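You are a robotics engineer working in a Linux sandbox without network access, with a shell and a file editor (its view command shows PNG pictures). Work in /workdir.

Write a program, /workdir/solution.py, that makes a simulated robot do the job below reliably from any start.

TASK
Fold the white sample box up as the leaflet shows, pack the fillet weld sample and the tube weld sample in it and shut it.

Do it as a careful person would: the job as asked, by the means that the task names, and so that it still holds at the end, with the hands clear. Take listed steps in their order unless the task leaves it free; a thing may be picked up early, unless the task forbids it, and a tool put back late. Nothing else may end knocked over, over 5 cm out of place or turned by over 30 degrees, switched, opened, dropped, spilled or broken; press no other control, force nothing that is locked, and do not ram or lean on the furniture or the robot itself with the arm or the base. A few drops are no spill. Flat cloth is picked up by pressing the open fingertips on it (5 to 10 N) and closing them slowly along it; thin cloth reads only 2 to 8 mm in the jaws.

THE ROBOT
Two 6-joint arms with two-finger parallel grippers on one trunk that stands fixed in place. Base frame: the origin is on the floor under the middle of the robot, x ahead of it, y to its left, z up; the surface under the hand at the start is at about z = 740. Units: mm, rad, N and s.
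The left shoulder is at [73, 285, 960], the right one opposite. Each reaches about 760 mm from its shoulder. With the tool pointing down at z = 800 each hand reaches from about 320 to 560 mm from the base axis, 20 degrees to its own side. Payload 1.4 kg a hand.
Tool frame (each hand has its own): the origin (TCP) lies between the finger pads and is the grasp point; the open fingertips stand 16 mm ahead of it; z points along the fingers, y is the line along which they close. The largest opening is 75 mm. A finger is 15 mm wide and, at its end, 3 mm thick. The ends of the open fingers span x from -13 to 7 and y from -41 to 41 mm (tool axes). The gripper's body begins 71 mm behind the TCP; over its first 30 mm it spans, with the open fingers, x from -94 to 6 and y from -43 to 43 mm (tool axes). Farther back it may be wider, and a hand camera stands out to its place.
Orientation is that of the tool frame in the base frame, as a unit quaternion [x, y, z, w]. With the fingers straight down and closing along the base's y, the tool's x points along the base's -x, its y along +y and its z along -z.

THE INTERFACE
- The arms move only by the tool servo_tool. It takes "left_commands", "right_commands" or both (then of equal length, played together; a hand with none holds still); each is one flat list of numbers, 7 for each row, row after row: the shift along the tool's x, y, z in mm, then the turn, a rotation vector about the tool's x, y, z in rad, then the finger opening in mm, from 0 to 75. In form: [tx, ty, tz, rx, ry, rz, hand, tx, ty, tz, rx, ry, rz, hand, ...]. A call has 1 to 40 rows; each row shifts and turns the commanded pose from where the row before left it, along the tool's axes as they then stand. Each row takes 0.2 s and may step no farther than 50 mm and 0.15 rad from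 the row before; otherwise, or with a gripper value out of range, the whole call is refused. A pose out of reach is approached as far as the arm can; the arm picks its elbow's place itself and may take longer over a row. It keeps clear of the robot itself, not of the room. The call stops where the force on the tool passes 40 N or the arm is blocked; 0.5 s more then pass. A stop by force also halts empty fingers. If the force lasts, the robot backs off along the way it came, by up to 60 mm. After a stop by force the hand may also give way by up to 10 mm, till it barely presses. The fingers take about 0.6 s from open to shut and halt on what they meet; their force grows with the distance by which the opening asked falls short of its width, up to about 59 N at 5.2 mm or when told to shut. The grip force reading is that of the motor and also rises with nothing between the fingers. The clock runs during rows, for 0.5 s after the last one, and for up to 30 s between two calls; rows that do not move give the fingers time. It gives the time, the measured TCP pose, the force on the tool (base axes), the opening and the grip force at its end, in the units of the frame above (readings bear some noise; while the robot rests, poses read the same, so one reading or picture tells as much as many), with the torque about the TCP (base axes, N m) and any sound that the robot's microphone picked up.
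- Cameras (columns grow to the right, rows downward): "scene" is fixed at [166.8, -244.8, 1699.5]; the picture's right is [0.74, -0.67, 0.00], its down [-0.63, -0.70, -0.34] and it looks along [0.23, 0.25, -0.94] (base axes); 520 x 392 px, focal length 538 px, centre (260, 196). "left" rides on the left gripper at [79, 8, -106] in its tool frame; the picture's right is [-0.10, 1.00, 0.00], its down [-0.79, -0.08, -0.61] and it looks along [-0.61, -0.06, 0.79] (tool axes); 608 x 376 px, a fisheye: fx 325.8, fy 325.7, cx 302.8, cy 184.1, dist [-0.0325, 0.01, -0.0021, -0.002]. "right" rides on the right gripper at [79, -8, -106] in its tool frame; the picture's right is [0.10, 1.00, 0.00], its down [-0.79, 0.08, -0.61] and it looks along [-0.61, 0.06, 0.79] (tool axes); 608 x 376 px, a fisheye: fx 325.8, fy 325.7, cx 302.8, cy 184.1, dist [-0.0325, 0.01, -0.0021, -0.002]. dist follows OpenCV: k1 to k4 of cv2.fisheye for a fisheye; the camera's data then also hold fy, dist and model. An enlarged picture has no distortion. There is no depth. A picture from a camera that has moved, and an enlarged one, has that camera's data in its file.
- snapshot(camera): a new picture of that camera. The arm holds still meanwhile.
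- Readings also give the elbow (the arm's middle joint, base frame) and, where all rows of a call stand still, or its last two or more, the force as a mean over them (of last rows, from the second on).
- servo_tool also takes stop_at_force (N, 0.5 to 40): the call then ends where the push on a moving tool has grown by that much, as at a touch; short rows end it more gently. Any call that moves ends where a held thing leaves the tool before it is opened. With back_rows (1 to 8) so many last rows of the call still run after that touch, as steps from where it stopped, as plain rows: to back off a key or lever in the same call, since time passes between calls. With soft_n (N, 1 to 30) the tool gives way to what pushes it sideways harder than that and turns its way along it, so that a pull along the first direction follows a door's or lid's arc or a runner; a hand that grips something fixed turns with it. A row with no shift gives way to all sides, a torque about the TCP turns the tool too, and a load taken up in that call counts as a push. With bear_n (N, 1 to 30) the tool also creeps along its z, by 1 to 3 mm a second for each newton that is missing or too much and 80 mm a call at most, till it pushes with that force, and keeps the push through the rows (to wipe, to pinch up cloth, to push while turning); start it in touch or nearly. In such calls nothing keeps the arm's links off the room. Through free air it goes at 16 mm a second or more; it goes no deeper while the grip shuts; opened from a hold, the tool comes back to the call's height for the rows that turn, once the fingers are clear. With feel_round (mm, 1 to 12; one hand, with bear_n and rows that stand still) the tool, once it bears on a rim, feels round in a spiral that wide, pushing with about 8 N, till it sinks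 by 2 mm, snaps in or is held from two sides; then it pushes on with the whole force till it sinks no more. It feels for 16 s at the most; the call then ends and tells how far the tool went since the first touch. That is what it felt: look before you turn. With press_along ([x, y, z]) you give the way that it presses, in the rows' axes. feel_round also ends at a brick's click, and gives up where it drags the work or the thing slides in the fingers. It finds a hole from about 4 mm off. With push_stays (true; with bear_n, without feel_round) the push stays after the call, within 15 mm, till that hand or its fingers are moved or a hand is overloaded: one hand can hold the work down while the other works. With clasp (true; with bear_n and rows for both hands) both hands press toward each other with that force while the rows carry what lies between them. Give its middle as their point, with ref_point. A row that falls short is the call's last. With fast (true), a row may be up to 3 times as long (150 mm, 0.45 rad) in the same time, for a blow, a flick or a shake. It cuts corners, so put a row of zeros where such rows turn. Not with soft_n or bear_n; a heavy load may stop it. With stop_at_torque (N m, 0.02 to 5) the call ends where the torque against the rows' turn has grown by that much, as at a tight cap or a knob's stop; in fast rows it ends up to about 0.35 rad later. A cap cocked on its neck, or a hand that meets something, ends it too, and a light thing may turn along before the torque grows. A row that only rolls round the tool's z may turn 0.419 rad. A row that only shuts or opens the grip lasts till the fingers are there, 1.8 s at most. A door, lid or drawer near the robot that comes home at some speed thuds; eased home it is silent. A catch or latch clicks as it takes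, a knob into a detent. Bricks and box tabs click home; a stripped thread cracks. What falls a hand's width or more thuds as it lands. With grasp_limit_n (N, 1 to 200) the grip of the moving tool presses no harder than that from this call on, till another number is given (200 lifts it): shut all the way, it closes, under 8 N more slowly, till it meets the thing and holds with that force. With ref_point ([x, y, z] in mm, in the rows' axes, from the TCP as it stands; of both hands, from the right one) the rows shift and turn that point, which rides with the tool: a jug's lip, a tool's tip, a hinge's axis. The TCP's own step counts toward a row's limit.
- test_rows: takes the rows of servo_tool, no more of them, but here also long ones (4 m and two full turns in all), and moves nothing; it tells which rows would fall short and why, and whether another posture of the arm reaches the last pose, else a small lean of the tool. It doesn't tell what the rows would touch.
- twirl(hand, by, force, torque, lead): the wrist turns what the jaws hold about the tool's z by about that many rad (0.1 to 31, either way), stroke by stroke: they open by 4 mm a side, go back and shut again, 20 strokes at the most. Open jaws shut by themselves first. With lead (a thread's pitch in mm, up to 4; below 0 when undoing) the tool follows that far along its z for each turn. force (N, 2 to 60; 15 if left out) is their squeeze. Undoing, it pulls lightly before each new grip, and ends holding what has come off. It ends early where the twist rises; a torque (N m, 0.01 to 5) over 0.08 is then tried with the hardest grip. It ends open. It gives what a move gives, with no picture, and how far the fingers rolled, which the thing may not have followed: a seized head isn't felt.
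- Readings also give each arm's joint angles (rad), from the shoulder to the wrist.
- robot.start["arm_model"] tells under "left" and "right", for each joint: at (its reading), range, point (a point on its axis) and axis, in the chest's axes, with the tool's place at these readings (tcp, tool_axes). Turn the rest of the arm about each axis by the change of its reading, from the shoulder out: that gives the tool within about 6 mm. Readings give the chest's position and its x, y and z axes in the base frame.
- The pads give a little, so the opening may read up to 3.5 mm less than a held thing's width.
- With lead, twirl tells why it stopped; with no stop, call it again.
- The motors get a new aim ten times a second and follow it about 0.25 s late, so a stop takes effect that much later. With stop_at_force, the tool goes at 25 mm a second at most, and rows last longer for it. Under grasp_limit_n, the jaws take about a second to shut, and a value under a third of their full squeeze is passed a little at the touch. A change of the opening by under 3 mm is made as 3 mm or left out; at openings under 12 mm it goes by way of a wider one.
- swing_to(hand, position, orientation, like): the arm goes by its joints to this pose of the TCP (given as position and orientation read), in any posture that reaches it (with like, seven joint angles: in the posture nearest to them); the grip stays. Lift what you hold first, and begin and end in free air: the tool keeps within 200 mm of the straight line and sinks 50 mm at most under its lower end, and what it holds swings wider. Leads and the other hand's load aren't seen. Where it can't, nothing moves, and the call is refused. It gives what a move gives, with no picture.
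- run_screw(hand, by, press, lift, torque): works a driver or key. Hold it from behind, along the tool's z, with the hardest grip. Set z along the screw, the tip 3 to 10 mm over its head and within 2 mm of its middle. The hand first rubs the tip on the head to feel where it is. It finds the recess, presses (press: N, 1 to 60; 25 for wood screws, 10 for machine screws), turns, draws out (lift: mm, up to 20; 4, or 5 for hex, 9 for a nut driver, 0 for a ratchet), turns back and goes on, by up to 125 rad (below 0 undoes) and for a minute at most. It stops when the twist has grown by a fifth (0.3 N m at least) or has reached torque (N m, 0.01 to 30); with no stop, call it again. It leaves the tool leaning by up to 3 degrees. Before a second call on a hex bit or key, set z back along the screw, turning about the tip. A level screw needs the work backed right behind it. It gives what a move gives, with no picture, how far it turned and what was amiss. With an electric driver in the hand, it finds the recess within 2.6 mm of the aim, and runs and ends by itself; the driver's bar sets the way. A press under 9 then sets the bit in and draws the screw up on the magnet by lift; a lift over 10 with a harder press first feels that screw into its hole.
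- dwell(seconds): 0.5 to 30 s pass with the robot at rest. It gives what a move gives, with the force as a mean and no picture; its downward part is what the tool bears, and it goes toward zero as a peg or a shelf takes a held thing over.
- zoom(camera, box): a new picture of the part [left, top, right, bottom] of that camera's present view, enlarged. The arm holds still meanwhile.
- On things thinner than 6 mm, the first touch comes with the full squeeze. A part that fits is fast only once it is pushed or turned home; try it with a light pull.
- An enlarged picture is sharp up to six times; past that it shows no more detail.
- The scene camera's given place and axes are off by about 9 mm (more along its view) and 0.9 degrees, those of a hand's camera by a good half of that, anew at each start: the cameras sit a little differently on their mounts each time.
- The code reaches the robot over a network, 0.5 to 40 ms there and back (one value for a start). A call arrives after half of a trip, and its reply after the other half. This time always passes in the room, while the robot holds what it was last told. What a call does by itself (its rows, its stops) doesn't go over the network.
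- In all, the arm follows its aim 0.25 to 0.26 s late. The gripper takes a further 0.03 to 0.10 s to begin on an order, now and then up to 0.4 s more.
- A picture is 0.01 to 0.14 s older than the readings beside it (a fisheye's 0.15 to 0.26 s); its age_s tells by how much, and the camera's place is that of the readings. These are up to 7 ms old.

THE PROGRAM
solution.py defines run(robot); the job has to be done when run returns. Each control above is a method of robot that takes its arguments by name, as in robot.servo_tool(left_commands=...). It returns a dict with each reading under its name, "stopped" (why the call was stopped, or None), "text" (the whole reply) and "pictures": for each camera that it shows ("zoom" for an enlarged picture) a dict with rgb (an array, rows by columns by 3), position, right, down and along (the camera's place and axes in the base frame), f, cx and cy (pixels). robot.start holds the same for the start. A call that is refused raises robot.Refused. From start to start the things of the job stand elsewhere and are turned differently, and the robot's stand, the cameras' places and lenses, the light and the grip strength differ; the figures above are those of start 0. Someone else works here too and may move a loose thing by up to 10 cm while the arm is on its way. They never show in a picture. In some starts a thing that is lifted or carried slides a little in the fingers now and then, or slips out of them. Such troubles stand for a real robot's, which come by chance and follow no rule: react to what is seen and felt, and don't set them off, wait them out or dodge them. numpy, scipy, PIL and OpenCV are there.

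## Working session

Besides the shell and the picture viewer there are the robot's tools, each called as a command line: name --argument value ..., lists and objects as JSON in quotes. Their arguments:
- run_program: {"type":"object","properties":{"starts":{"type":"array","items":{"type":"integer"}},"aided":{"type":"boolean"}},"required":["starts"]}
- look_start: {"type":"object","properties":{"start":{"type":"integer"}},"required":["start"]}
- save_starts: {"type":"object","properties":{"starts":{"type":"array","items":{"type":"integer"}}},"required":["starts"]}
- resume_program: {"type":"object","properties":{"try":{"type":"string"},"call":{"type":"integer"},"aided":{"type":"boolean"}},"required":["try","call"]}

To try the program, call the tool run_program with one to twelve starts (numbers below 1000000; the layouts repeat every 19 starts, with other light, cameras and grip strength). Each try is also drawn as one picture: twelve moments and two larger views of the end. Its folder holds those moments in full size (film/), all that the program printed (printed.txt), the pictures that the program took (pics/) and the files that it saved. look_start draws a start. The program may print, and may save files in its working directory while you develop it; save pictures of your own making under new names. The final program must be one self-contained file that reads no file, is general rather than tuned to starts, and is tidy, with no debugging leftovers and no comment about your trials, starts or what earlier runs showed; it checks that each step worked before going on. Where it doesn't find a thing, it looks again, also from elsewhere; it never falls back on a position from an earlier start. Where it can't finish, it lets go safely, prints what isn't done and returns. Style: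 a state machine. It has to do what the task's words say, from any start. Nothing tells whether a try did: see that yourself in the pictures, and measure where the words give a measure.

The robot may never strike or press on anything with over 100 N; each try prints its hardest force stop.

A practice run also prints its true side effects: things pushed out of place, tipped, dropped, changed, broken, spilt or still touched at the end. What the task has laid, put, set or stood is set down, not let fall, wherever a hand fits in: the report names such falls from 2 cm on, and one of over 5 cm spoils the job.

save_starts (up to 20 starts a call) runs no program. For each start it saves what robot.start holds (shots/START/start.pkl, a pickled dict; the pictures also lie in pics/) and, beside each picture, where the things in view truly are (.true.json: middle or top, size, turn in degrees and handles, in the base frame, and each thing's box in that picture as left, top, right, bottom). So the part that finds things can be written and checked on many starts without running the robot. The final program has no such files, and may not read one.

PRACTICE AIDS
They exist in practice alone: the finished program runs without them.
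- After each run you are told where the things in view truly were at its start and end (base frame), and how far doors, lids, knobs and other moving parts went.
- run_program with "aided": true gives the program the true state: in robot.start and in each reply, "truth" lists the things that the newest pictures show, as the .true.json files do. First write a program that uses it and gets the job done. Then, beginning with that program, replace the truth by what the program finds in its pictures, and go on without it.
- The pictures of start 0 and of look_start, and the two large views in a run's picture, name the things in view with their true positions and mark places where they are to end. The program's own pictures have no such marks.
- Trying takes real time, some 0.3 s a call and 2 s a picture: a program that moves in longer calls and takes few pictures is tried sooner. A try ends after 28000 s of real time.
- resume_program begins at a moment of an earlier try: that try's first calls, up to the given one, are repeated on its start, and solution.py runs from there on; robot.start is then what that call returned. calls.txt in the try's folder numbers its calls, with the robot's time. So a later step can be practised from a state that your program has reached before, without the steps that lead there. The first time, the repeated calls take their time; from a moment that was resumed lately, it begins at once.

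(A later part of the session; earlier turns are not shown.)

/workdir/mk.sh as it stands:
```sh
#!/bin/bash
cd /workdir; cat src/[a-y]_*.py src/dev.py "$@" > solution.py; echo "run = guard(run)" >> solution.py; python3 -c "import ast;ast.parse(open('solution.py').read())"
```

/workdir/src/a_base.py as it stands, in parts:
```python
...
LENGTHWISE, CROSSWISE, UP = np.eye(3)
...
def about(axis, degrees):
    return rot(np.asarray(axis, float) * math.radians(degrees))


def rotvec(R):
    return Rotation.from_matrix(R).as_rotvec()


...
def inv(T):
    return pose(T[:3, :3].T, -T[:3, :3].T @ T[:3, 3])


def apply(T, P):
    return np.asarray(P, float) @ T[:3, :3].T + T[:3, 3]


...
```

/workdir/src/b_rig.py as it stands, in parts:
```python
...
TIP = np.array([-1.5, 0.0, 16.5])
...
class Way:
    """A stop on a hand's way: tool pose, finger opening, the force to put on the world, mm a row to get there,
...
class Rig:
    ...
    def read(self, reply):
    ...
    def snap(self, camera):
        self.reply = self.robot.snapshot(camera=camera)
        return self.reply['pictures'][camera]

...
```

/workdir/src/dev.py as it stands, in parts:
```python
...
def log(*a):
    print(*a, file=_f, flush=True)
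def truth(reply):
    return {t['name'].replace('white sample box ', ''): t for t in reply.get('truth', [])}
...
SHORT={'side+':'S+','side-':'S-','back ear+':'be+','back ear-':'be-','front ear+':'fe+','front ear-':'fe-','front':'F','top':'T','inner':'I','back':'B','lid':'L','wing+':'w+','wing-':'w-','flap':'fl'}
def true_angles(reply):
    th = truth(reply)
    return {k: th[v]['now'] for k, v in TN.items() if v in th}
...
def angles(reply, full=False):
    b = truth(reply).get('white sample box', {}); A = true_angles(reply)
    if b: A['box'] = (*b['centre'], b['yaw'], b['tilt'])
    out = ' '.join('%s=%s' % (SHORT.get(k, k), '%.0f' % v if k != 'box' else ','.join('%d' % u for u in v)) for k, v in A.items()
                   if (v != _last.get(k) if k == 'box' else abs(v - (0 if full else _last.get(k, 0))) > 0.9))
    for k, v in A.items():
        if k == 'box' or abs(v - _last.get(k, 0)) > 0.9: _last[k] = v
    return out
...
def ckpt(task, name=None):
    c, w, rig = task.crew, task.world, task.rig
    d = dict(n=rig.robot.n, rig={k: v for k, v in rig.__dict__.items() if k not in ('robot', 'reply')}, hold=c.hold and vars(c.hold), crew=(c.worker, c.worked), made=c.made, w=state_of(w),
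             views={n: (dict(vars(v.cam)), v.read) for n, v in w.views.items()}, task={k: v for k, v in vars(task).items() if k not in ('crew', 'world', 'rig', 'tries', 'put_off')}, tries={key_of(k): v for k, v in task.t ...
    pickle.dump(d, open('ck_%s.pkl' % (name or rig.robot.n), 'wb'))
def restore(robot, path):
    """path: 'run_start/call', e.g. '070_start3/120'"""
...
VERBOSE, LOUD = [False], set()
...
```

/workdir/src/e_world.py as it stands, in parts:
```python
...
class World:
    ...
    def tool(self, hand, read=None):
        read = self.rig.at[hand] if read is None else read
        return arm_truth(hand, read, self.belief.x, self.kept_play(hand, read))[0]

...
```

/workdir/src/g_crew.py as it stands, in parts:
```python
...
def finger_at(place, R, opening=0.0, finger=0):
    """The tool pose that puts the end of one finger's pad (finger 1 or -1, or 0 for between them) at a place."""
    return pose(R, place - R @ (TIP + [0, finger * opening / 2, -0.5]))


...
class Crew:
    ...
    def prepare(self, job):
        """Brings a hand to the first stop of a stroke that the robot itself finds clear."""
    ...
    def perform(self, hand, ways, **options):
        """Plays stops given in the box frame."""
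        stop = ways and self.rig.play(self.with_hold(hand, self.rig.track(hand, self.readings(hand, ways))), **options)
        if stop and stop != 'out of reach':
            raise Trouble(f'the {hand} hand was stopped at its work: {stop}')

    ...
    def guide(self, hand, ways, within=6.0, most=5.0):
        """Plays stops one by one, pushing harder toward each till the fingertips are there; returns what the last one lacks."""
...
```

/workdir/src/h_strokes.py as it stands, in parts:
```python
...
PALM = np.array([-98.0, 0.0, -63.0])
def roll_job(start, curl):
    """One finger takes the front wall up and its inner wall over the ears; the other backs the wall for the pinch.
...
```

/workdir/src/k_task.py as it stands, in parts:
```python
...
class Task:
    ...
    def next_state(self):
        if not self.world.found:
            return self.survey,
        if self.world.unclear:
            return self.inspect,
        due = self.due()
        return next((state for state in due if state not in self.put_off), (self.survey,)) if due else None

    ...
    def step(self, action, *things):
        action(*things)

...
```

```bash
cd /workdir && cat > exp21.py <<'E'


def run(robot):
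    task, c, w, rig = restore(robot, '087_start5/324')
    LOUD.add('roll_front')
    log('est', {SHORT[k]: round(v) for k, v in w.angles.items()})
    task.step(*task.next_state())
    rig.snap('scene'); log(angles(rig.reply, True))
E
./mk.sh exp21.py; grep -n "STATE\|=" runs/087_start5/log.txt | grep -v look | sed -n 1,200p | awk '/STATE 324/{exit} {print}' | tail -12 | cut -c1-200
```

```text
84:  = S+=84 be+=99 | est S+=85 be+=99 be-=95
85:STATE 229 t453 cpu104 squash_ear front ear+
90:  = S+=83 fe+=94 | est fe+=96
91:STATE 251 t494 cpu106 turn_ear front ear-
97:  = fe-=67 | est fe-=69
98:STATE 268 t534 cpu109 squash_ear front ear-
103:  = fe-=94 | est fe-=95
104:STATE 280 t555 cpu111 fold front
108:   under: F=4 T=2 I=2 box=380,72,741,0,0 | rise [ 0 -4  1] F=36 T=12 I=11 | top [2 3 5]  F=75 T=8 I=7
111:  = F=28 T=1 I=1 | est F=28
112:STATE 310 t601 cpu113 nudge side-
117:  = box=380,72,742,0,0 | est 
```

resume_program --try "runs/087_start5" --call 324 --aided true

```text
start 5: the program ran to its end; ended at 637 s after 6 calls; force stops 0; side effects: sample box lid is still touched; picture: runs/088_start5/film.png
truly, at the start (base frame, mm): white sample box middle [469.0, 127.0, 741.0], turned 9.0 degrees; fillet weld sample middle [575.0, -111.0, 749.0], turned 61.0 degrees; white sample box inside top [469.0, 129.0, 743.0], turned 9.0 degrees; tube weld sample middle [413.0, -221.0, 751.0], turned 122.0 degrees; white sample box left side middle [365.0, 110.0, 741.0], turned to -0.0 degrees (shut 90.0, open 0.0); white sample box left back ear middle [348.0, 216.0, 741.0], turned to 0.0 degrees (shut 90.0, open 0.0); white sample box left front ear middle [383.0, 4.0, 741.0], turned to -0.0 degrees (shut 90.0, open 0.0); white sample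 box back wall middle [451.0, 237.0, 741.0], turned to -0.0 degrees (shut 90.0, open 0.0); white sample box left lid wing middle [340.0, 329.0, 741.0], turned to 0.0 degrees (shut 90.0, open 0.0); white sample box front wall middle [487.0, 18.0, 741.0], turned to -0.0 degrees (shut 90.0, open 0.0); white sample box lid middle [434.0, 341.0, 741.0], turned to 0.0 degrees (shut 90.0, open 0.0); white sample box wall top middle [493.0, -14.0, 741.0], turned to -0.0 degrees (shut 90.0, open 0.0); white sample box inner wall middle [498.0, -45.0, 741.0], turned to -0.0 degrees (shut 90.0, open 0.0); white sample box right side middle [574.0, 145.0, 741.0], turned to -0.0 degrees (shut 90.0, open 0.0); white sample box right back ear middle [556.0, 251.0, 741.0], turned to 0.0 degrees (shut 90.0, open 0.0); white sample box right front ear middle [591.0, 38.0, 741.0], turned to -0.0 degrees (shut 90.0, open 0.0)
truly, at the end (base frame, mm): white sample box middle [380.0, 72.0, 742.0], turned 0.0 degrees; fillet weld sample middle [575.0, -111.0, 749.0], turned 61.0 degrees; white sample box inside top [380.0, 74.0, 743.0], turned 0.0 degrees; tube weld sample middle [413.0, -221.0, 751.0], turned 122.0 degrees; white sample box lid middle [379.0, 288.0, 741.0], turned to 0.0 degrees (shut 90.0, open 0.0); white sample box left lid wing middle [284.0, 291.0, 742.0], turned to 0.1 degrees (shut 90.0, open 0.0); white sample box back wall middle [379.0, 183.0, 741.0], turned to -0.0 degrees (shut 90.0, open 0.0); white sample box left side middle [299.0, 72.0, 770.0], turned to 83.0 degrees (shut 90.0, open 0.0); white sample box left back ear middle [328.0, 148.0, 774.0], turned to 93.6 degrees (shut 90.0, open 0.0); white sample box left front ear middle [329.0, -4.0, 774.0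], turned to 94.3 degrees (shut 90.0, open 0.0); white sample box right lid wing middle [473.0, 292.0, 742.0], turned to 0.1 degrees (shut 90.0, open 0.0); white sample box right back ear middle [430.0, 146.0, 774.0], turned to 98.6 degrees (shut 90.0, open 0.0); white sample box lid flap middle [378.0, 389.0, 741.0], turned to 0.0 degrees (shut 90.0, open 0.0); white sample box front wall middle [380.0, -35.0, 755.0], turned to 28.1 degrees (shut 90.0, open 0.0); white sample box wall top middle [380.0, -64.0, 771.0], turned to 0.6 degrees (shut 90.0, open 0.0); white sample box right front ear middle [431.0, -4.0, 774.0], turned to 93.8 degrees (shut 90.0, open 0.0)
truly, parts that move: white sample box left side turns from 90 (shut) to 0 (open) degrees: -0 at the start, -0 to 151.2 on the way, 83 at the end; white sample box left back ear turns from 90 (shut) to 0 (open) degrees: 0 at the start, -36 to 172 on the way, 93.6 at the end; white sample box left front ear turns from 90 (shut) to 0 (open) degrees: -0 at the start, -45.5 to 172 on the way, 94.3 at the end; white sample box back wall turns from 90 (shut) to 0 (open) degrees: -0 at the start, -1.1 to 0.7 on the way, -0 at the end; white sample box left lid wing turns from 90 (shut) to 0 (open) degrees: 0 at the start, 0 to 0.1 on the way, 0.1 at the end; white sample box front wall turns from 90 (shut) to 0 (open) degrees: -0 at the start, -1 to 74.6 on the way, 28.1 at the end; white sample box lid turns from 90 (shut) to 0 (open) degrees: 0 at the start, 0 to 0 on the way, 0 at the end; white sample box wall top turns from 90 (shut) to 0 (open) degrees: -0 at the start, -0.2 to 11.7 on the way, 0.6 at the end
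```

```bash
cd /workdir && cat runs/088_start5/log.txt | cut -c1-200; sed -n 112,122p runs/087_start5/log.txt | cut -c1-200
```

```text
est {'S+': 83, 'S-': 82, 'be+': 99, 'be-': 94, 'fe+': 94, 'fe-': 95, 'F': 28, 'T': 0, 'I': 0, 'B': 0, 'L': 0, 'w+': 0, 'w-': 0, 'fl': 0}
STATE 324 t0 cpu0 nudge side-
  look 327 r 0.86/242 err [-3 -1  0] 
 job 328 r z[  0   0 -10] x[-10   0   0] hold [-30 180] z[  0   0 -10] 
S-=83 be+=99 be-=94 fe+=94 fe-=94 F=28 box=380,72,742,0,0
STATE 310 t601 cpu113 nudge side-
  look 316 l 0.98/132 err [-1  0  0] 
  look 321 r 0.85/236 err [-3 -1  0] 
 job 322 r z[  0   0 -10] x[-9  5  0] hold [-30 180] z[  0   0 -10] 
  look 324 r 0.86/238 err [-3 -1  0] 
  = box=380,72,742,0,0 | est 
STATE 324 t627 cpu116 roll_front
  look 330 l 0.85/277 err [-2 -3  0] 
  look 335 r 0.84/132 err [-1 -1  0] 
 job 336 r z[-4  1 -9] x[-9 -1  4] hold [ 0 35] z[  3  -2 -10] 
   !! call 345 servo_tool stopped in row 3 (right hand): the held thing left the tool; the commanded pose is now the measured one :: stopped in row 3 (right hand): the held thing left the tool; the co
```

```bash
cd /workdir && sed -i 's/task.step(\*task.next_state())/task.step(task.roll_front)/' exp21.py && ./mk.sh exp21.py
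```

```text
(no output)
```

resume_program --try "runs/087_start5" --call 324 --aided true

```text
start 5: the program ran to its end; ended at 780 s after 69 calls; force stops 0; side effects: sample box is still touched; picture: runs/089_start5/film.png
truly, at the start (base frame, mm): white sample box middle [469.0, 127.0, 741.0], turned 9.0 degrees; fillet weld sample middle [575.0, -111.0, 749.0], turned 61.0 degrees; white sample box inside top [469.0, 129.0, 743.0], turned 9.0 degrees; tube weld sample middle [413.0, -221.0, 751.0], turned 122.0 degrees; white sample box left side middle [365.0, 110.0, 741.0], turned to -0.0 degrees (shut 90.0, open 0.0); white sample box left back ear middle [348.0, 216.0, 741.0], turned to 0.0 degrees (shut 90.0, open 0.0); white sample box left front ear middle [383.0, 4.0, 741.0], turned to -0.0 degrees (shut 90.0, open 0.0); white sample box back wall middle [451.0, 237.0, 741.0], turned to -0.0 degrees (shut 90.0, open 0.0); white sample box left lid wing middle [340.0, 329.0, 741.0], turned to 0.0 degrees (shut 90.0, open 0.0); white sample box front wall middle [487.0, 18.0, 741.0], turned to -0.0 degrees (shut 90.0, open 0.0); white sample box lid middle [434.0, 341.0, 741.0], turned to 0.0 degrees (shut 90.0, open 0.0); white sample box wall top middle [493.0, -14.0, 741.0], turned to -0.0 degrees (shut 90.0, open 0.0); white sample box inner wall middle [498.0, -45.0, 741.0], turned to -0.0 degrees (shut 90.0, open 0.0); white sample box right side middle [574.0, 145.0, 741.0], turned to -0.0 degrees (shut 90.0, open 0.0); white sample box right back ear middle [556.0, 251.0, 741.0], turned to 0.0 degrees (shut 90.0, open 0.0); white sample box right front ear middle [591.0, 38.0, 741.0], turned to -0.0 degrees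 (shut 90.0, open 0.0)
truly, at the end (base frame, mm): white sample box middle [381.0, 71.0, 741.0], turned 1.0 degrees; fillet weld sample middle [575.0, -111.0, 749.0], turned 61.0 degrees; white sample box inside top [381.0, 73.0, 743.0], turned 1.0 degrees; tube weld sample middle [413.0, -221.0, 751.0], turned 122.0 degrees; white sample box left back ear middle [332.0, 147.0, 771.0], turned to 93.6 degrees (shut 90.0, open 0.0); white sample box inner wall middle [382.0, -19.0, 803.0], turned to 69.0 degrees (shut 90.0, open 0.0); white sample box right back ear middle [428.0, 145.0, 771.0], turned to 98.6 degrees (shut 90.0, open 0.0); white sample box left front ear middle [334.0, -9.0, 771.0], turned to 87.9 degrees (shut 90.0, open 0.0); white sample box back wall middle [380.0, 182.0, 742.0], turned to 0.0 degrees (shut 90.0, open 0.0); white sample box left side middle [304.0, 70.0, 771.0], turned to 88.3 degrees (shut 90.0, open 0.0); white sample box wall top middle [382.0, -46.0, 790.0], turned to 40.1 degrees (shut 90.0, open 0.0); white sample box front wall middle [382.0, -29.0, 764.0], turned to 51.6 degrees (shut 90.0, open 0.0); white sample box right side middle [458.0, 72.0, 771.0], turned to 88.3 degrees (shut 90.0, open 0.0); white sample box right front ear middle [430.0, -8.0, 771.0], turned to 87.8 degrees (shut 90.0, open 0.0); white sample box lid middle [379.0, 287.0, 742.0], turned to -0.0 degrees (shut 90.0, open 0.0); white sample box left lid wing middle [284.0, 290.0, 742.0], turned to 0.1 degrees (shut 90.0, open 0.0)
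truly, parts that move: white sample box left side turns from 90 (shut) to 0 (open) degrees: -0 at the start, -0 to 88.3 on the way, 88.3 at the end; white sample box left back ear turns from 90 (shut) to 0 (open) degrees: 0 at the start, 0 to 93.6 on the way, 93.6 at the end; white sample box left front ear turns from 90 (shut) to 0 (open) degrees: -0 at the start, -0 to 103.8 on the way, 87.9 at the end; white sample box back wall turns from 90 (shut) to 0 (open) degrees: -0 at the start, -0 to -0 on the way, 0 at the end; white sample box left lid wing turns from 90 (shut) to 0 (open) degrees: 0 at the start, 0 to 0.1 on the way, 0.1 at the end; white sample box front wall turns from 90 (shut) to 0 (open) degrees: -0 at the start, -0 to 91.8 on the way, 51.6 at the end; white sample box lid turns from 90 (shut) to 0 (open) degrees: 0 at the start, 0 to 0 on the way, -0 at the end; white sample box wall top turns from 90 (shut) to 0 (open) degrees: -0 at the start, -0 to 70.4 on the way, 40.1 at the end
```

```bash
cd /workdir && cat runs/089_start5/log.txt | cut -c1-170
```

```text
est {'S+': 83, 'S-': 82, 'be+': 99, 'be-': 94, 'fe+': 94, 'fe-': 95, 'F': 28, 'T': 0, 'I': 0, 'B': 0, 'L': 0, 'w+': 0, 'w-': 0, 'fl': 0}
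STATE 324 t0 cpu0 roll_front
  look 330 l 0.85/280 err [-2 -3  0] 
  look 335 r 0.85/133 err [-1 -1  0] 
 job 336 r z[-4  1 -9] x[-9 -1  4] hold [ 0 35] z[  3  -2 -10] 
   . r tip [-47.1 -62.7  69.3] w 66 miss [-1 -1 -4] felt [-1  1 -6] | S+=83 S-=83 be+=99 be-=94 fe+=102 fe-=102 F=92 T=58 I=20 box=379,72,741,0,0
   . r tip [-45.3 -65.3  54.8] w 66 miss [-3 -1 -3] felt [-1  0 -7] | fe+=100 fe-=100 T=46 I=52
   . r tip [-47.  -58.9  52.5] w 46 miss [-1 -2 -8] felt [-1  1 -6] | fe+=98 fe-=98 T=44 I=61
   . r tip [-46.5 -59.6  50. ] w 45 miss [-2 -1 -5] felt [-1  1 -9] | S+=84 S-=84 T=43 I=66
   . r tip [-47.  -63.8  45.2] w 36 miss [-1 -1 -8] felt [-1  2 -6] | fe+=94 fe-=94 T=47 I=76
   . r tip [-45.6 -64.8  38.5] w 36 miss [-2  0 -1] felt [-1  2 -8] | S+=85 S-=85 fe+=93 fe-=93 F=90 I=85
   . r tip [-45.4 -68.2  33.7] w 28 miss [-2 -1 -1] felt [-1  2 -3] | fe+=90 fe-=90 F=89 I=100
   !! call 345 servo_tool stopped in row 3 (right hand): the held thing left the tool; the commanded pose is now the measured one :: stopped in row 3 (right hand): the he
   . r tip [-46.1 -71.2  32.5] w 20 miss [-2 -2 -2] felt [ 0  2 -2] | S+=87 S-=87 T=49 I=110 box=380,72,741,0,0
   . r tip [-47.  -76.9  25.8] w 9 miss [-1  2 -4] felt [0 2 0] | F=90 T=58 I=122
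   . r tip [-47.9 -76.7  24.7] w 12 miss [ 0 -1 -3] felt [-2  0 -5] | S+=88 S-=88 I=119
   . r tip [-49.7 -76.7  22.9] w 12 miss [ 2 -1 -1] felt [-4  0 -8] | box=379,72,741,0,0
   . r tip [-51.3 -77.6  21. ] w 12 miss [3 0 1] felt [ -6   0 -10] | I=118
   . r tip [-52.1 -78.8  20.9] w 16 miss [4 1 1] felt [ -6   0 -11] | F=90 T=70 I=105
   . r tip [-46.1 -77.4  23.7] w 9 miss [-2  2 -2] felt [0 2 1] | T=68 I=112 box=380,72,741,0,0
   . r tip [-46.9 -77.1  22.4] w 12 miss [-1 -1 -1] felt [-2  1 -3] | T=66 I=111 box=380,71,741,0,0
   . r tip [-48.9 -77.4  20.7] w 12 miss [1 0 1] felt [-4  0 -7] | 
   . r tip [-50.4 -78.1  18.7] w 12 miss [2 0 3] felt [-5  0 -9] | T=69 I=108
   . r tip [-50.6 -78.7  19.4] w 16 miss [2 1 2] felt [ -6   0 -10] | T=70 I=106 box=380,72,741,0,0
   . r tip [-45.2 -77.7  22.8] w 9 miss [-3  2 -1] felt [0 2 1] | I=111 box=380,71,741,1,0
   . r tip [-45.8 -77.9  21.7] w 12 miss [-2  0  0] felt [-2  1 -3] | T=67
   . r tip [-48.4 -78.6  19.4] w 12 miss [0 1 2] felt [-4  0 -6] | 
   . r tip [-49.5 -78.4  17.9] w 12 miss [2 1 4] felt [-5  0 -8] | T=70 I=107
   . r tip [-50.4 -78.6  19.2] w 14 miss [2 1 2] felt [ -6   0 -10] | 
   . r tip [-44.6 -77.9  22.3] w 9 miss [-3  2  0] felt [0 1 2] | I=111
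   . r tip [-45.5 -77.6  21.2] w 12 miss [-2  0  0] felt [-2  1 -3] | T=67
   . r tip [-47.8 -78.   19.1] w 12 miss [0 0 2] felt [-4  0 -5] | I=109
   . r tip [-48.8 -78.7  17.3] w 12 miss [1 1 4] felt [-6  0 -8] | T=70 I=108
   . r tip [-49.7 -78.2  19. ] w 14 miss [2 1 3] felt [ -6   0 -10] | 
   . r tip [-44.4 -77.9  22.1] w 9 miss [-3  2  0] felt [0 2 2] | I=110 box=381,71,741,1,0
   . r tip [-45.5 -77.3  20.8] w 12 miss [-2  0  0] felt [-2  0 -3] | T=68
   . r tip [-46.9 -77.7  19. ] w 12 miss [-1  0  2] felt [-4  0 -6] | I=109
   . r tip [-48.8 -78.3  17.2] w 12 miss [1 1 4] felt [-6  0 -8] | T=70 I=107
   . r tip [-49.3 -78.6  18.3] w 16 miss [1 1 3] felt [ -6   0 -10] | 
   . r tip [-44.3 -77.7  22.5] w 9 miss [-3  2 -1] felt [0 1 2] | T=68 I=112
   . r tip [-45.2 -77.4  21. ] w 12 miss [-3  0  0] felt [-2  0 -3] | T=66 I=111
   . r tip [-46.2 -77.3  19.5] w 12 miss [-2  0  2] felt [-5  0 -6] | I=110
   . r tip [-48.6 -78.5  17.5] w 12 miss [1 1 4] felt [-6  0 -8] | T=69 I=107
   . r tip [-49.1 -78.6  18.4] w 16 miss [1 1 3] felt [ -6   0 -10] | 
   . r tip [-43.8 -77.9  21.4] w 9 miss [-4  2  0] felt [0 1 3] | T=66 I=114
   . r tip [-44.8 -77.6  20.3] w 12 miss [-3  0  1] felt [-2  0 -1] | T=65 I=113
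   . r tip [-46.  -77.8  18.5] w 12 miss [-2  0  3] felt [-4  0 -5] | I=112
   . r tip [-48.  -78.8  16.1] w 12 miss [0 1 5] felt [-6  0 -7] | T=69 I=108
   . r tip [-49.1 -77.9  18.2] w 14 miss [1 0 3] felt [ -6   0 -10] | 
   . r tip [-43.8 -78.4  20.6] w 9 miss [-4  3  1] felt [1 2 4] | I=110
   . r tip [-44.6 -78.   19.3] w 12 miss [-3  0  2] felt [-2  0 -1] | T=68
   . r tip [-45.9 -77.8  18. ] w 12 miss [-2  0  3] felt [-4  0 -4] | I=109
   . r tip [-48.1 -78.8  15.8] w 12 miss [0 1 6] felt [-5  0 -6] | T=70 I=108
   . r tip [-49.  -77.7  17.5] w 14 miss [1 0 4] felt [-6 -1 -9] | 
   . r tip [-44.  -78.1  20.9] w 9 miss [-4  2  1] felt [1 2 3] | I=111
   . r tip [-45.1 -77.5  19.9] w 12 miss [-3  0  1] felt [-2  0 -1] | T=67 I=110
   . r tip [-46.  -77.5  18.2] w 12 miss [-2  0  3] felt [-4  0 -5] | 
   . r tip [-48.3 -78.6  16.1] w 12 miss [0 1 5] felt [-5  0 -7] | T=70 I=108
   . r tip [-49.1 -77.7  18. ] w 15 miss [1 0 3] felt [ -6   0 -10] | 
   . r tip [-50.6 -80.3  89.3] w 65 miss [ 3 -2  6] felt [ 1 -2  3] | fe+=88 fe-=88 F=52 T=40 I=69
S+=88 S-=88 be+=99 be-=94 fe+=88 fe-=88 F=52 T=40 I=69
```

```bash
cd /workdir && for f in $(grep -l "click" runs/08[0-7]*/log.txt runs/079*/log.txt); do echo "== $f"; awk '/roll_front/{p=1} p&&/^   \. /{print} /click/{if(p){print substr($0,1,20), "CLICK"; n++}} /STATE/&&!/roll_front/{p=0}' $f | tail -n +8 | cut -c5-125 | tail -14; done
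```

```text
== runs/081_start4/log.txt
 r tip [-49.5 -71.3  26.3] w 21 miss [ 1 -4 -4] felt [ 0  1 -2] | S-=90 T=85 I=78 box=361,160,741,-18,0
 r tip [-49.1 -72.4  25.7] w 16 miss [ 1 -3 -4] felt [ 0  1 -1] | T=79 I=89
 r tip [-47.5 -74.   26.8] w 17 miss [ 0 -1 -5] felt [1 1 4] | F=89 T=62 I=106 box=361,160,742,-18,0
 r tip [-49.6 -71.6  25.8] w 21 miss [ 1 -3 -4] felt [ 0  0 -1] | F=90 T=82 I=83 box=361,160,741,-18,0
 r tip [-49.4 -75.2  26.5] w 10 miss [ 1  0 -5] felt [ 0  2 -1] | T=70 I=109
 r tip [-48.6 -76.7  25.2] w 12 miss [ 1 -1 -4] felt [-1  1 -2] | 
 r tip [-49.  -77.8  24.5] w 12 miss [ 1  0 -3] felt [-3  1 -4] | 
 r tip [-50.8 -80.3  22.3] w 12 miss [ 3  3 -1] felt [-4  1 -5] | 
 r tip [-51.3 -80.7  22.9] w 13 miss [ 3  3 -2] felt [-4  1 -6] | 
 r tip [-45.5 -76.2  20.5] w 9 miss [-2  1  1] felt [1 2 5] | S+=88 S-=88 T=74 I=106
 r tip [-44.8 -77.4  19.8] w 11 miss [-3  0  1] felt [-1  1  2] | I=104
! call 309 servo CLICK
 r tip [-45.6 -79.1  18.6] w 12 miss [-2  1  3] felt [-3  1 -1] | T=81 I=99
 r tip [-48.3 -81.8  89.8] w 66 miss [ 0 -1  6] felt [1 0 2] | T=82 I=98
== runs/082_start0/log.txt
 r tip [-49.7 -78.8  19.6] w 12 miss [2 1 2] felt [-5  1 -9] | T=70 I=108
 r tip [-50.4 -78.6  20.8] w 14 miss [2 1 1] felt [ -6   1 -11] | 
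 r tip [-45.1 -77.8  22. ] w 9 miss [-3  2  0] felt [1 2 2] | T=68 I=112
 r tip [-44.8 -78.1  21.3] w 11 miss [-3  0  0] felt [-2  1 -3] | T=65
 r tip [-45.9 -77.8  20.3] w 12 miss [-2  0  1] felt [-4  1 -6] | 
 r tip [-47.6 -79.7  18.5] w 12 miss [0 2 3] felt [-5  1 -9] | T=67 I=110
 r tip [-48.8 -78.4  20.1] w 14 miss [1 1 1] felt [ -6   1 -10] | T=70 I=107
 r tip [-43.6 -78.2  21. ] w 9 miss [-4  3  1] felt [0 2 2] | S-=88 T=73 box=359,67,741,-1,0
 r tip [-43.3 -78.3  20.5] w 12 miss [-4  1  1] felt [-2  1 -3] | T=70 I=109
 r tip [-45.4 -79.2  18.4] w 12 miss [-2  2  3] felt [-4  1 -6] | 
 r tip [-46.6 -79.7  17.1] w 12 miss [-1  2  4] felt [-6  1 -8] | T=72 I=107
! call 500 servo CLICK
 r tip [-47.7 -78.8  16.8] w 16 miss [0 1 5] felt [-6  0 -9] | T=83 I=96
 r tip [-50.1 -84.3  87.9] w 66 miss [2 1 8] felt [1 0 2] | 
== runs/082_start1/log.txt
 r tip [-45.4 -73.1  35.5] w 20 miss [-3  0 -5] felt [-1  3 -4] | fe+=90 I=60
 r tip [-46.1 -73.7  31.4] w 18 miss [-2 -1 -9] felt [-1  1 -5] | T=96 I=66
 r tip [-46.6 -76.5  32.9] w 16 miss [ -1   1 -11] felt [ 0  3 -1] | T=74 I=94 box=381,92,741,-16,0
 r tip [-48.5 -75.3  24.7] w 20 miss [ 0  0 -3] felt [ 0  0 -1] | T=86 I=79
 r tip [-47.8 -75.4  24.2] w 17 miss [ 0  0 -2] felt [0 1 0] | T=81 I=86
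 r tip [-46.1 -77.5  25.6] w 17 miss [-2  2 -4] felt [1 2 4] | F=89 T=63 I=106 box=381,90,741,-17,0
 r tip [-49.3 -75.4  25.1] w 21 miss [ 1  0 -3] felt [ 0  0 -1] | T=82 I=82
 r tip [-49.  -79.3  25.3] w 9 miss [ 1  4 -4] felt [0 2 0] | S+=89 T=71 I=109
 r tip [-49.1 -79.8  23.9] w 11 miss [ 1  2 -3] felt [-2  1 -3] | T=76 I=103
! call 357 servo CLICK
 r tip [-49.9 -80.4  22.8] w 11 miss [ 2  3 -1] felt [-3  1 -5] | T=81 I=99
 r tip [-46.4 -82.3  89.5] w 66 miss [-1 -1  6] felt [0 0 1] | T=83 I=96
== runs/082_start6/log.txt
 r tip [-47.5 -77.8  21.6] w 16 miss [-1  0  0] felt [ -5   3 -10] | 
 r tip [-41.4 -76.4  21.2] w 13 miss [-6  1  0] felt [0 2 2] | S-=89 fe+=91 fe-=91 F=90 T=69 I=106 box=401,-80,741,-32,0
 r tip [-40.5 -75.8  22.5] w 12 miss [-7  0 -1] felt [1 3 5] | fe+=90 fe-=90 T=63 I=113 box=401,-80,741,-31,0
 r tip [-43.2 -73.1  25.1] w 18 miss [-5 -2 -3] felt [-2  0 -3] | T=75 I=94
 r tip [-42.2 -75.4  24.1] w 12 miss [-6  0 -2] felt [-1  1 -2] | fe+=91 fe-=91 T=69 I=107
 r tip [-42.3 -76.3  23.8] w 12 miss [-5 -1 -2] felt [-3  2 -5] | fe+=90 fe-=90 T=70
 r tip [-43.1 -76.5  23.8] w 12 miss [-5 -1 -2] felt [-5  3 -8] | 
 r tip [-44.8 -78.3  20.9] w 12 miss [-3  1  0] felt [ -6   3 -10] | 
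 r tip [-45.1 -78.   22.3] w 15 miss [-3  0 -1] felt [ -7   3 -12] | 
 r tip [-40.4 -76.8  21.5] w 9 miss [-7  2  0] felt [-1  2  1] | T=74 box=402,-79,741,-31,0
 r tip [-39.6 -76.7  21.1] w 10 miss [-8 -1  0] felt [-3  3 -4] | T=80 I=101
! call 326 servo CLICK
 r tip [-40.5 -76.8  21. ] w 10 miss [-7 -1  0] felt [-5  3 -7] | 
 r tip [-42.7 -81.   91.4] w 67 miss [-5 -2  9] felt [-1 -1  1] | F=90 T=82 I=97
== runs/087_start11/log.txt
== runs/087_start8/log.txt
== runs/079_start3/log.txt
```

```bash
cd /workdir && sed -n 1,54p src/c_model.py
```

```text
TABLE = 740.0
CARD = 3.0


def mirrored(points):
    return [(-x, y) for x, y in points]


def flipped(points):
    return [(x, -y) for x, y in points]


def whole(half):
    return half + mirrored(half)[::-1]


SIDE_SHAPE = [(76.5, -78.2), (135.0, -78.2), (135.0, 78.2), (76.5, 78.2)]
EAR_SHAPE = [(79.7, 78.2), (132.7, 78.2), (132.7, 118.0), (122.5, 137.4), (79.7, 137.4)]
WING_SHAPE = [(72.0, 145.2), (82.0, 147.2), (92.0, 153.7), (102.0, 165.0), (112.0, 180.0), (122.3, 200.0), (122.3, 266.0), (72.0, 285.5)]
# name: (parent, a point of the crease, its axis, the outline on the flat blank)
PANELS = {
    'base': (None, None, None, whole([(76.5, -81.5), (76.5, 81.5)])),
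    'side+': ('base', (76.5, 0), (0, -1), SIDE_SHAPE),
    'side-': ('base', (-76.5, 0), (0, 1), mirrored(SIDE_SHAPE)),
    'back ear+': ('side+', (0, 78.2), (1, 0), EAR_SHAPE),
    'back ear-': ('side-', (0, 78.2), (1, 0), mirrored(EAR_SHAPE)),
    'front ear+': ('side+', (0, -78.2), (-1, 0), flipped(EAR_SHAPE)),
    'front ear-': ('side-', (0, -78.2), (-1, 0), flipped(mirrored(EAR_SHAPE))),
    'front': ('base', (0, -81.5), (-1, 0), whole([(78.0, -139.8), (78.0, -81.5)])),
    'top': ('front', (0, -139.8), (-1, 0), whole([(74.0, -146.5), (74.0, -139.8)])),
    'inner': ('top', (0, -146.5), (-1, 0), whole([(71.0, -202.0), (74.0, -146.5)])),
    'back': ('base', (0, 81.5), (1, 0), whole([(76.5, 81.5), (76.5, 139.8)])),
    'lid': ('back', (0, 139.8), (1, 0), whole([(72.0, 139.8), (72.0, 293.0)])),
    'wing+': ('lid', (72.0, 0), (0, -1), WING_SHAPE),
    'wing-': ('lid', (-72.0, 0), (0, 1), mirrored(WING_SHAPE)),
    'flap': ('lid', (0, 293.0), (1, 0), whole([(67.0, 293.0), (55.5, 341.5)])),
}


def panel_poses(angles):
    """Where each panel of the flat blank (mid-plane at z = 0) lies in the box frame, for crease angles in degrees."""
    poses = {}
    for name, (parent, point, axis, _) in PANELS.items():
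        if parent is None:
            poses[name] = pose(p=(0, 0, CARD / 2))
        else:
            R = rot(np.array([*axis, 0.0]) * math.radians(angles.get(name, 0.0)))
            p = np.array([*point, 0.0])
            poses[name] = poses[parent] @ pose(R, p - R @ p)
    return poses
```

```bash
cd /workdir && cat > exp21.py <<'E'


def tab(reply):
    A = true_angles(reply); F, T, I = (math.radians(A.get(k, 0)) for k in ('front', 'top', 'inner'))
    y = -81.5 - 58.3 * math.cos(F) - 6.7 * math.cos(F + T) - 58 * math.cos(F + T + I)
    z = 1.5 + 58.3 * math.sin(F) + 6.7 * math.sin(F + T) + 58 * math.sin(F + T + I)
    return 'F%.1f T%.1f I%.1f y%.1f z%.1f' % (A.get('front', 0), A.get('top', 0), A.get('inner', 0), y, z)

def run(robot):
    task, c, w, rig = restore(robot, '087_start5/324')
    stroke = c.prepare(roll_job(28, 0))
    hand, (over, down, rock, seat, leave) = stroke.hand, stroke.phases
    c.perform(hand, over)
    for way in down: c.guide(hand, [way], most=8.0)
    c.perform(hand, rock[:2], rest=3, grasp_limit_n=200); log('pinched', rig.robot.n, rig.width[hand], tab(rig.reply))
    ckpt(task)
    def s(force, limit, opening=0.0):
        c.perform(hand, [Way(seat[0].T, opening, -force * UP, 4, PALM)], rest=3, grasp_limit_n=limit)
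        log(force, limit, 'w%.1f sq%.0f' % (rig.width[hand], rig.squeeze[hand]), 'z%.1f' % apply(inv(w.box) @ w.tool(hand), TIP)[2], tab(rig.reply))
    for force in (12, 20):
        for limit in (9, 14, 20, 28, 40, 60, 28, 14, 9):
            s(force, limit)
            if rig.clicks: return
        s(26, 9); s(26, 9, 14)
        if rig.clicks: return
E
./mk.sh exp21.py
```

```text
(no output)
```

resume_program --try "runs/087_start5" --call 324 --aided true

```text
start 5: the program ran to its end; ended at 712 s after 45 calls; force stops 0; side effects: sample box is still touched; sample box inner is still touched; sample box roll is still touched; picture: runs/090_start5/film.png
truly, at the start (base frame, mm): white sample box middle [469.0, 127.0, 741.0], turned 9.0 degrees; fillet weld sample middle [575.0, -111.0, 749.0], turned 61.0 degrees; white sample box inside top [469.0, 129.0, 743.0], turned 9.0 degrees; tube weld sample middle [413.0, -221.0, 751.0], turned 122.0 degrees; white sample box left side middle [365.0, 110.0, 741.0], turned to -0.0 degrees (shut 90.0, open 0.0); white sample box left back ear middle [348.0, 216.0, 741.0], turned to 0.0 degrees (shut 90.0, open 0.0); white sample box left front ear middle [383.0, 4.0, 741.0], turned to -0.0 degrees (shut 90.0, open 0.0); white sample box back wall middle [451.0, 237.0, 741.0], turned to -0.0 degrees (shut 90.0, open 0.0); white sample box left lid wing middle [340.0, 329.0, 741.0], turned to 0.0 degrees (shut 90.0, open 0.0); white sample box front wall middle [487.0, 18.0, 741.0], turned to -0.0 degrees (shut 90.0, open 0.0); white sample box lid middle [434.0, 341.0, 741.0], turned to 0.0 degrees (shut 90.0, open 0.0); white sample box wall top middle [493.0, -14.0, 741.0],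 turned to -0.0 degrees (shut 90.0, open 0.0); white sample box inner wall middle [498.0, -45.0, 741.0], turned to -0.0 degrees (shut 90.0, open 0.0); white sample box right side middle [574.0, 145.0, 741.0], turned to -0.0 degrees (shut 90.0, open 0.0); white sample box right back ear middle [556.0, 251.0, 741.0], turned to 0.0 degrees (shut 90.0, open 0.0); white sample box right front ear middle [591.0, 38.0, 741.0], turned to -0.0 degrees (shut 90.0, open 0.0)
truly, at the end (base frame, mm): white sample box middle [380.0, 70.0, 741.0], turned -1.0 degrees; fillet weld sample middle [575.0, -111.0, 749.0], turned 61.0 degrees; white sample box inside top [380.0, 72.0, 743.0], turned -1.0 degrees; tube weld sample middle [413.0, -221.0, 751.0], turned 122.0 degrees; white sample box left front ear middle [330.0, -7.0, 771.0], turned to 89.6 degrees (shut 90.0, open 0.0); white sample box inner wall middle [378.0, -3.0, 773.0], turned to 106.3 degrees (shut 90.0, open 0.0); white sample box front wall middle [378.0, -11.0, 771.0], turned to 89.7 degrees (shut 90.0, open 0.0); white sample box wall top middle [378.0, -8.0, 801.0], turned to 69.8 degrees (shut 90.0, open 0.0); white sample box left back ear middle [333.0, 148.0, 771.0], turned to 93.6 degrees (shut 90.0, open 0.0); white sample box right back ear middle [429.0, 143.0, 771.0], turned to 98.6 degrees (shut 90.0, open 0.0); white sample box back wall middle [382.0, 181.0, 741.0], turned to 0.0 degrees (shut 90.0, open 0.0); white sample box left side middle [302.0, 72.0, 771.0], turned to 88.3 degrees (shut 90.0, open 0.0); white sample box right front ear middle [426.0, -9.0, 771.0], turned to 89.6 degrees (shut 90.0, open 0.0); white sample box right side middle [457.0, 69.0, 771.0], turned to 88.3 degrees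 (shut 90.0, open 0.0); white sample box lid middle [384.0, 287.0, 742.0], turned to -0.0 degrees (shut 90.0, open 0.0); white sample box left lid wing middle [290.0, 292.0, 742.0], turned to 0.1 degrees (shut 90.0, open 0.0)
truly, parts that move: white sample box left side turns from 90 (shut) to 0 (open) degrees: -0 at the start, -0 to 88.3 on the way, 88.3 at the end; white sample box left back ear turns from 90 (shut) to 0 (open) degrees: 0 at the start, 0 to 93.6 on the way, 93.6 at the end; white sample box left front ear turns from 90 (shut) to 0 (open) degrees: -0 at the start, -0 to 104 on the way, 89.6 at the end; white sample box back wall turns from 90 (shut) to 0 (open) degrees: -0 at the start, -0 to -0 on the way, 0 at the end; white sample box left lid wing turns from 90 (shut) to 0 (open) degrees: 0 at the start, 0 to 0.1 on the way, 0.1 at the end; white sample box front wall turns from 90 (shut) to 0 (open) degrees: -0 at the start, -0 to 91.8 on the way, 89.7 at the end; white sample box lid turns from 90 (shut) to 0 (open) degrees: 0 at the start, 0 to 0 on the way, -0 at the end; white sample box wall top turns from 90 (shut) to 0 (open) degrees: -0 at the start, -0 to 70.3 on the way, 69.8 at the end
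```

```bash
cd /workdir && cat runs/090_start5/log.txt | cut -c1-170
```

```text
  look 330 l 0.86/286 err [-2 -3  0] 
  look 335 r 0.85/132 err [-2 -1  0] 
 job 336 r z[-4  1 -9] x[-9 -1  4] hold [ 0 35] z[  3  -2 -10] 
   !! call 344 servo_tool stopped in row 3 (right hand): the held thing left the tool; the commanded pose is now the measured one :: stopped in row 3 (right hand): the he
pinched 347 9.1 F90.5 T56.4 I122.6 y-74.9 z5.5
12 9 w12.3 sq12 z27.0 F90.2 T56.6 I118.5 y-70.9 z5.7
12 14 w12.3 sq12 z27.0 F90.2 T56.6 I118.5 y-70.9 z5.7
12 20 w12.2 sq21 z27.0 F90.2 T56.6 I118.5 y-70.9 z5.7
12 28 w12.1 sq25 z27.0 F90.2 T56.6 I118.7 y-71.1 z5.6
12 40 w11.2 sq51 z27.2 F90.2 T58.2 I118.8 y-72.8 z5.4
12 60 w11.1 sq51 z27.2 F90.2 T58.4 I118.7 y-72.8 z5.4
12 28 w11.2 sq26 z27.3 F90.3 T58.3 I118.6 y-72.6 z5.4
12 14 w11.4 sq16 z27.2 F90.3 T58.2 I118.4 y-72.3 z5.4
12 9 w11.7 sq12 z27.2 F90.2 T58.2 I118.1 y-72.0 z5.4
26 9 w12.0 sq12 z23.6 F90.1 T59.0 I116.8 y-71.5 z5.4
26 9 w15.6 sq2 z22.7 F89.6 T70.3 I104.9 y-70.4 z4.3
20 9 w12.8 sq6 z24.4 F89.6 T70.3 I104.9 y-70.4 z4.3
20 14 w12.5 sq15 z24.4 F89.6 T70.3 I104.9 y-70.4 z4.3
20 20 w12.5 sq18 z24.4 F89.6 T70.3 I104.9 y-70.4 z4.3
20 28 w12.3 sq27 z24.4 F89.6 T70.3 I105.0 y-70.5 z4.3
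20 40 w12.0 sq51 z24.4 F89.6 T70.3 I105.3 y-70.8 z4.3
20 60 w11.9 sq51 z24.4 F89.6 T70.2 I105.6 y-71.0 z4.3
20 28 w12.1 sq26 z24.3 F89.6 T69.9 I106.0 y-71.1 z4.3
20 14 w12.2 sq16 z24.3 F89.7 T69.8 I106.2 y-71.2 z4.3
20 9 w12.3 sq11 z24.3 F89.7 T69.7 I106.3 y-71.2 z4.3
26 9 w12.3 sq12 z22.7 F89.7 T69.7 I106.3 y-71.2 z4.3
26 9 w15.9 sq1 z22.3 F89.7 T69.8 I106.3 y-71.3 z4.3
```

```bash
cd /workdir && cat > exp21.py <<'E'


def tab(reply):
    A = true_angles(reply); F, T, I = (math.radians(A.get(k, 0)) for k in ('front', 'top', 'inner'))
    y = -81.5 - 58.3 * math.cos(F) - 6.7 * math.cos(F + T) - 58 * math.cos(F + T + I)
    z = 1.5 + 58.3 * math.sin(F) + 6.7 * math.sin(F + T) + 58 * math.sin(F + T + I)
    return 'F%.1f T%.1f I%.1f y%.1f z%.1f' % (A.get('front', 0), A.get('top', 0), A.get('inner', 0), y, z)

def run(robot):
    task, c, w, rig = restore(robot, '090_start5/347')
    hand = 'right'
    stroke = [s for s in roll_job(28, 0).strokes if s.hand == hand and s.cost == 0 and s.ways[0].T[0, 0] < 0][0]
    over, down, rock, seat, leave = stroke.phases
    R = seat[0].T[:3, :3]
    def say(*a):
        T = inv(w.box) @ w.tool(hand)
        log(*a, 'w%.1f sq%.0f' % (rig.width[hand], rig.squeeze[hand]), 'tip', apply(T, TIP), 'turn', np.degrees(rotvec(T[:3, :3] @ R.T)), tab(rig.reply), truth(rig.reply)['white sample box']['tilt'])
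    def p(opening, lean, force=0.0, y=-77.5, **k):
        c.perform(hand, [Way(finger_at(np.array([-48, y, 22.0]), about(LENGTHWISE, lean) @ R), opening, -force * UP, 4)], rest=3, **k); say('pinch', opening, lean, force)
    def s(force, limit, opening=0.0):
        c.perform(hand, [Way(seat[0].T, opening, -force * UP, 4, PALM)], rest=3, grasp_limit_n=limit); say('seat', force, limit)
    rig.snap('scene'); say('start')
    for k in range(2):
        for lean in (-6, -12, -18):
            p(0, lean, 8, grasp_limit_n=200)
        if rig.clicks > 1: return
        p(rig.width[hand] + 4, -10); p(16, 4, 3); p(0, 4, 3)
    for force, limit in ((10, 200), (20, 200), (28, 200), (28, 40), (28, 28), (28, 20), (28, 14), (28, 9), (28, 5)):
        s(force, limit)
        if rig.clicks > 1: return
E
./mk.sh exp21.py
```

```text
(no output)
```

resume_program --try "runs/090_start5" --call 347 --aided true

```text
start 5: the program ran to its end; ended at 681 s after 2 calls; force stops 0; side effects: sample box is still touched; sample box front is still touched; sample box inner is still touched; picture: runs/091_start5/film.png
truly, at the start (base frame, mm): white sample box middle [469.0, 127.0, 741.0], turned 9.0 degrees; fillet weld sample middle [575.0, -111.0, 749.0], turned 61.0 degrees; white sample box inside top [469.0, 129.0, 743.0], turned 9.0 degrees; tube weld sample middle [413.0, -221.0, 751.0], turned 122.0 degrees; white sample box left side middle [365.0, 110.0, 741.0], turned to -0.0 degrees (shut 90.0, open 0.0); white sample box left back ear middle [348.0, 216.0, 741.0], turned to 0.0 degrees (shut 90.0, open 0.0); white sample box left front ear middle [383.0, 4.0, 741.0], turned to -0.0 degrees (shut 90.0, open 0.0); white sample box back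 wall middle [451.0, 237.0, 741.0], turned to -0.0 degrees (shut 90.0, open 0.0); white sample box left lid wing middle [340.0, 329.0, 741.0], turned to 0.0 degrees (shut 90.0, open 0.0); white sample box front wall middle [487.0, 18.0, 741.0], turned to -0.0 degrees (shut 90.0, open 0.0); white sample box lid middle [434.0, 341.0, 741.0], turned to 0.0 degrees (shut 90.0, open 0.0); white sample box wall top middle [493.0, -14.0, 741.0], turned to -0.0 degrees (shut 90.0, open 0.0); white sample box inner wall middle [498.0, -45.0, 741.0], turned to -0.0 degrees (shut 90.0, open 0.0); white sample box right side middle [574.0, 145.0, 741.0], turned to -0.0 degrees (shut 90.0, open 0.0); white sample box right back ear middle [556.0, 251.0, 741.0], turned to 0.0 degrees (shut 90.0, open 0.0); white sample box right front ear middle [591.0, 38.0, 741.0], turned to -0.0 degrees (shut 90.0, open 0.0)
truly, at the end (base frame, mm): white sample box middle [379.0, 72.0, 741.0], turned 0.0 degrees; fillet weld sample middle [575.0, -111.0, 749.0], turned 61.0 degrees; white sample box inside top [379.0, 73.0, 743.0], turned 0.0 degrees; tube weld sample middle [413.0, -221.0, 751.0], turned 122.0 degrees; white sample box left front ear middle [331.0, -7.0, 772.0], turned to 90.0 degrees (shut 90.0, open 0.0); white sample box inner wall middle [380.0, -3.0, 774.0], turned to 119.9 degrees (shut 90.0, open 0.0); white sample box front wall middle [380.0, -10.0, 771.0], turned to 90.5 degrees (shut 90.0, open 0.0); white sample box wall top middle [380.0, -6.0, 801.0], turned to 59.6 degrees (shut 90.0, open 0.0); white sample box left back ear middle [331.0, 148.0, 772.0], turned to 93.6 degrees (shut 90.0, open 0.0); white sample box right back ear middle [428.0, 146.0,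 772.0], turned to 98.6 degrees (shut 90.0, open 0.0); white sample box back wall middle [379.0, 183.0, 741.0], turned to 0.0 degrees (shut 90.0, open 0.0); white sample box left side middle [302.0, 72.0, 771.0], turned to 87.7 degrees (shut 90.0, open 0.0); white sample box right side middle [457.0, 72.0, 771.0], turned to 87.7 degrees (shut 90.0, open 0.0); white sample box lid middle [379.0, 288.0, 741.0], turned to -0.0 degrees (shut 90.0, open 0.0); white sample box left lid wing middle [285.0, 291.0, 742.0], turned to 0.1 degrees (shut 90.0, open 0.0); white sample box right lid wing middle [473.0, 292.0, 742.0], turned to 0.1 degrees (shut 90.0, open 0.0)
truly, parts that move: white sample box left side turns from 90 (shut) to 0 (open) degrees: -0 at the start, -0 to 87.7 on the way, 87.7 at the end; white sample box left back ear turns from 90 (shut) to 0 (open) degrees: 0 at the start, 0 to 93.6 on the way, 93.6 at the end; white sample box left front ear turns from 90 (shut) to 0 (open) degrees: -0 at the start, -0 to 104 on the way, 90 at the end; white sample box back wall turns from 90 (shut) to 0 (open) degrees: -0 at the start, -0 to -0 on the way, 0 at the end; white sample box left lid wing turns from 90 (shut) to 0 (open) degrees: 0 at the start, 0 to 0.1 on the way, 0.1 at the end; white sample box front wall turns from 90 (shut) to 0 (open) degrees: -0 at the start, -0 to 91.8 on the way, 90.5 at the end; white sample box lid turns from 90 (shut) to 0 (open) degrees: 0 at the start, 0 to 0 on the way, -0 at the end; white sample box wall top turns from 90 (shut) to 0 (open) degrees: -0 at the start, -0 to 59.6 on the way, 59.6 at the end
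```

```bash
cd /workdir && cat runs/091_start5/log.txt | cut -c1-170
```

```text
start w9.1 sq51 tip [-48.6 -76.5  28.6] turn [ 4.2  0.5 -1. ] F90.5 T56.4 I122.5 y-74.8 z5.5 0
pinch 0 -6 8 w9.1 sq51 tip [-47.6 -77.1  26.3] turn [-4.   1.2  0.6] F90.5 T59.6 I119.9 y-75.2 z5.1 0
WISE, lean) @ R), opening, -force * UP, 4)], rest=3, **k); say('pinch', opening, lean, force)
    ~~~~~~~~~^^^^^^^^^^^^^^^^^^^^^^^^^^^^^^^^^^^^^^^^^^^^^^^^^^^^^^^^^^^^^^^^^^^^^^^^^^^^^^^^^^^^^^^^^^^^^^^^^^^^^^^^^^^^^^^^^^^^^
  File "solution.py", line 2678, in g
    r = f(self, *a, **k)
  File "solution.py", line 1795, in perform
    stop = ways and self.rig.play(self.with_hold(hand, self.rig.track(hand, self.readings(hand, ways))), **options)
                    ~~~~~~~~~~~~~^^^^^^^^^^^^^^^^^^^^^^^^^^^^^^^^^^^^^^^^^^^^^^^^^^^^^^^^^^^^^^^^^^^^^^^^^^^^^^^^^^
  File "solution.py", line 235, in play
    raise Trouble(f'the {h} hand cannot reach')
<run_path>.Trouble: the right hand cannot reach
```

```bash
cd /workdir && python3 - <<'E'
s=open('exp21.py').read()
i=s.index("    for k in range(2):"); j=s.index("    for force, limit in")
s=s[:i]+s[j:]
s+='''    s(28, 5, 14)
    p(0, 0, 0, grasp_limit_n=200)
    for force, limit in ((10, 200), (20, 200), (28, 200), (28, 40), (28, 28), (28, 20), (28, 14), (28, 9), (28, 5)):
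        s(force, limit)
        if rig.clicks > 1: return
'''
open('exp21.py','w').write(s)
E
./mk.sh exp21.py
```

```text
(no output)
```

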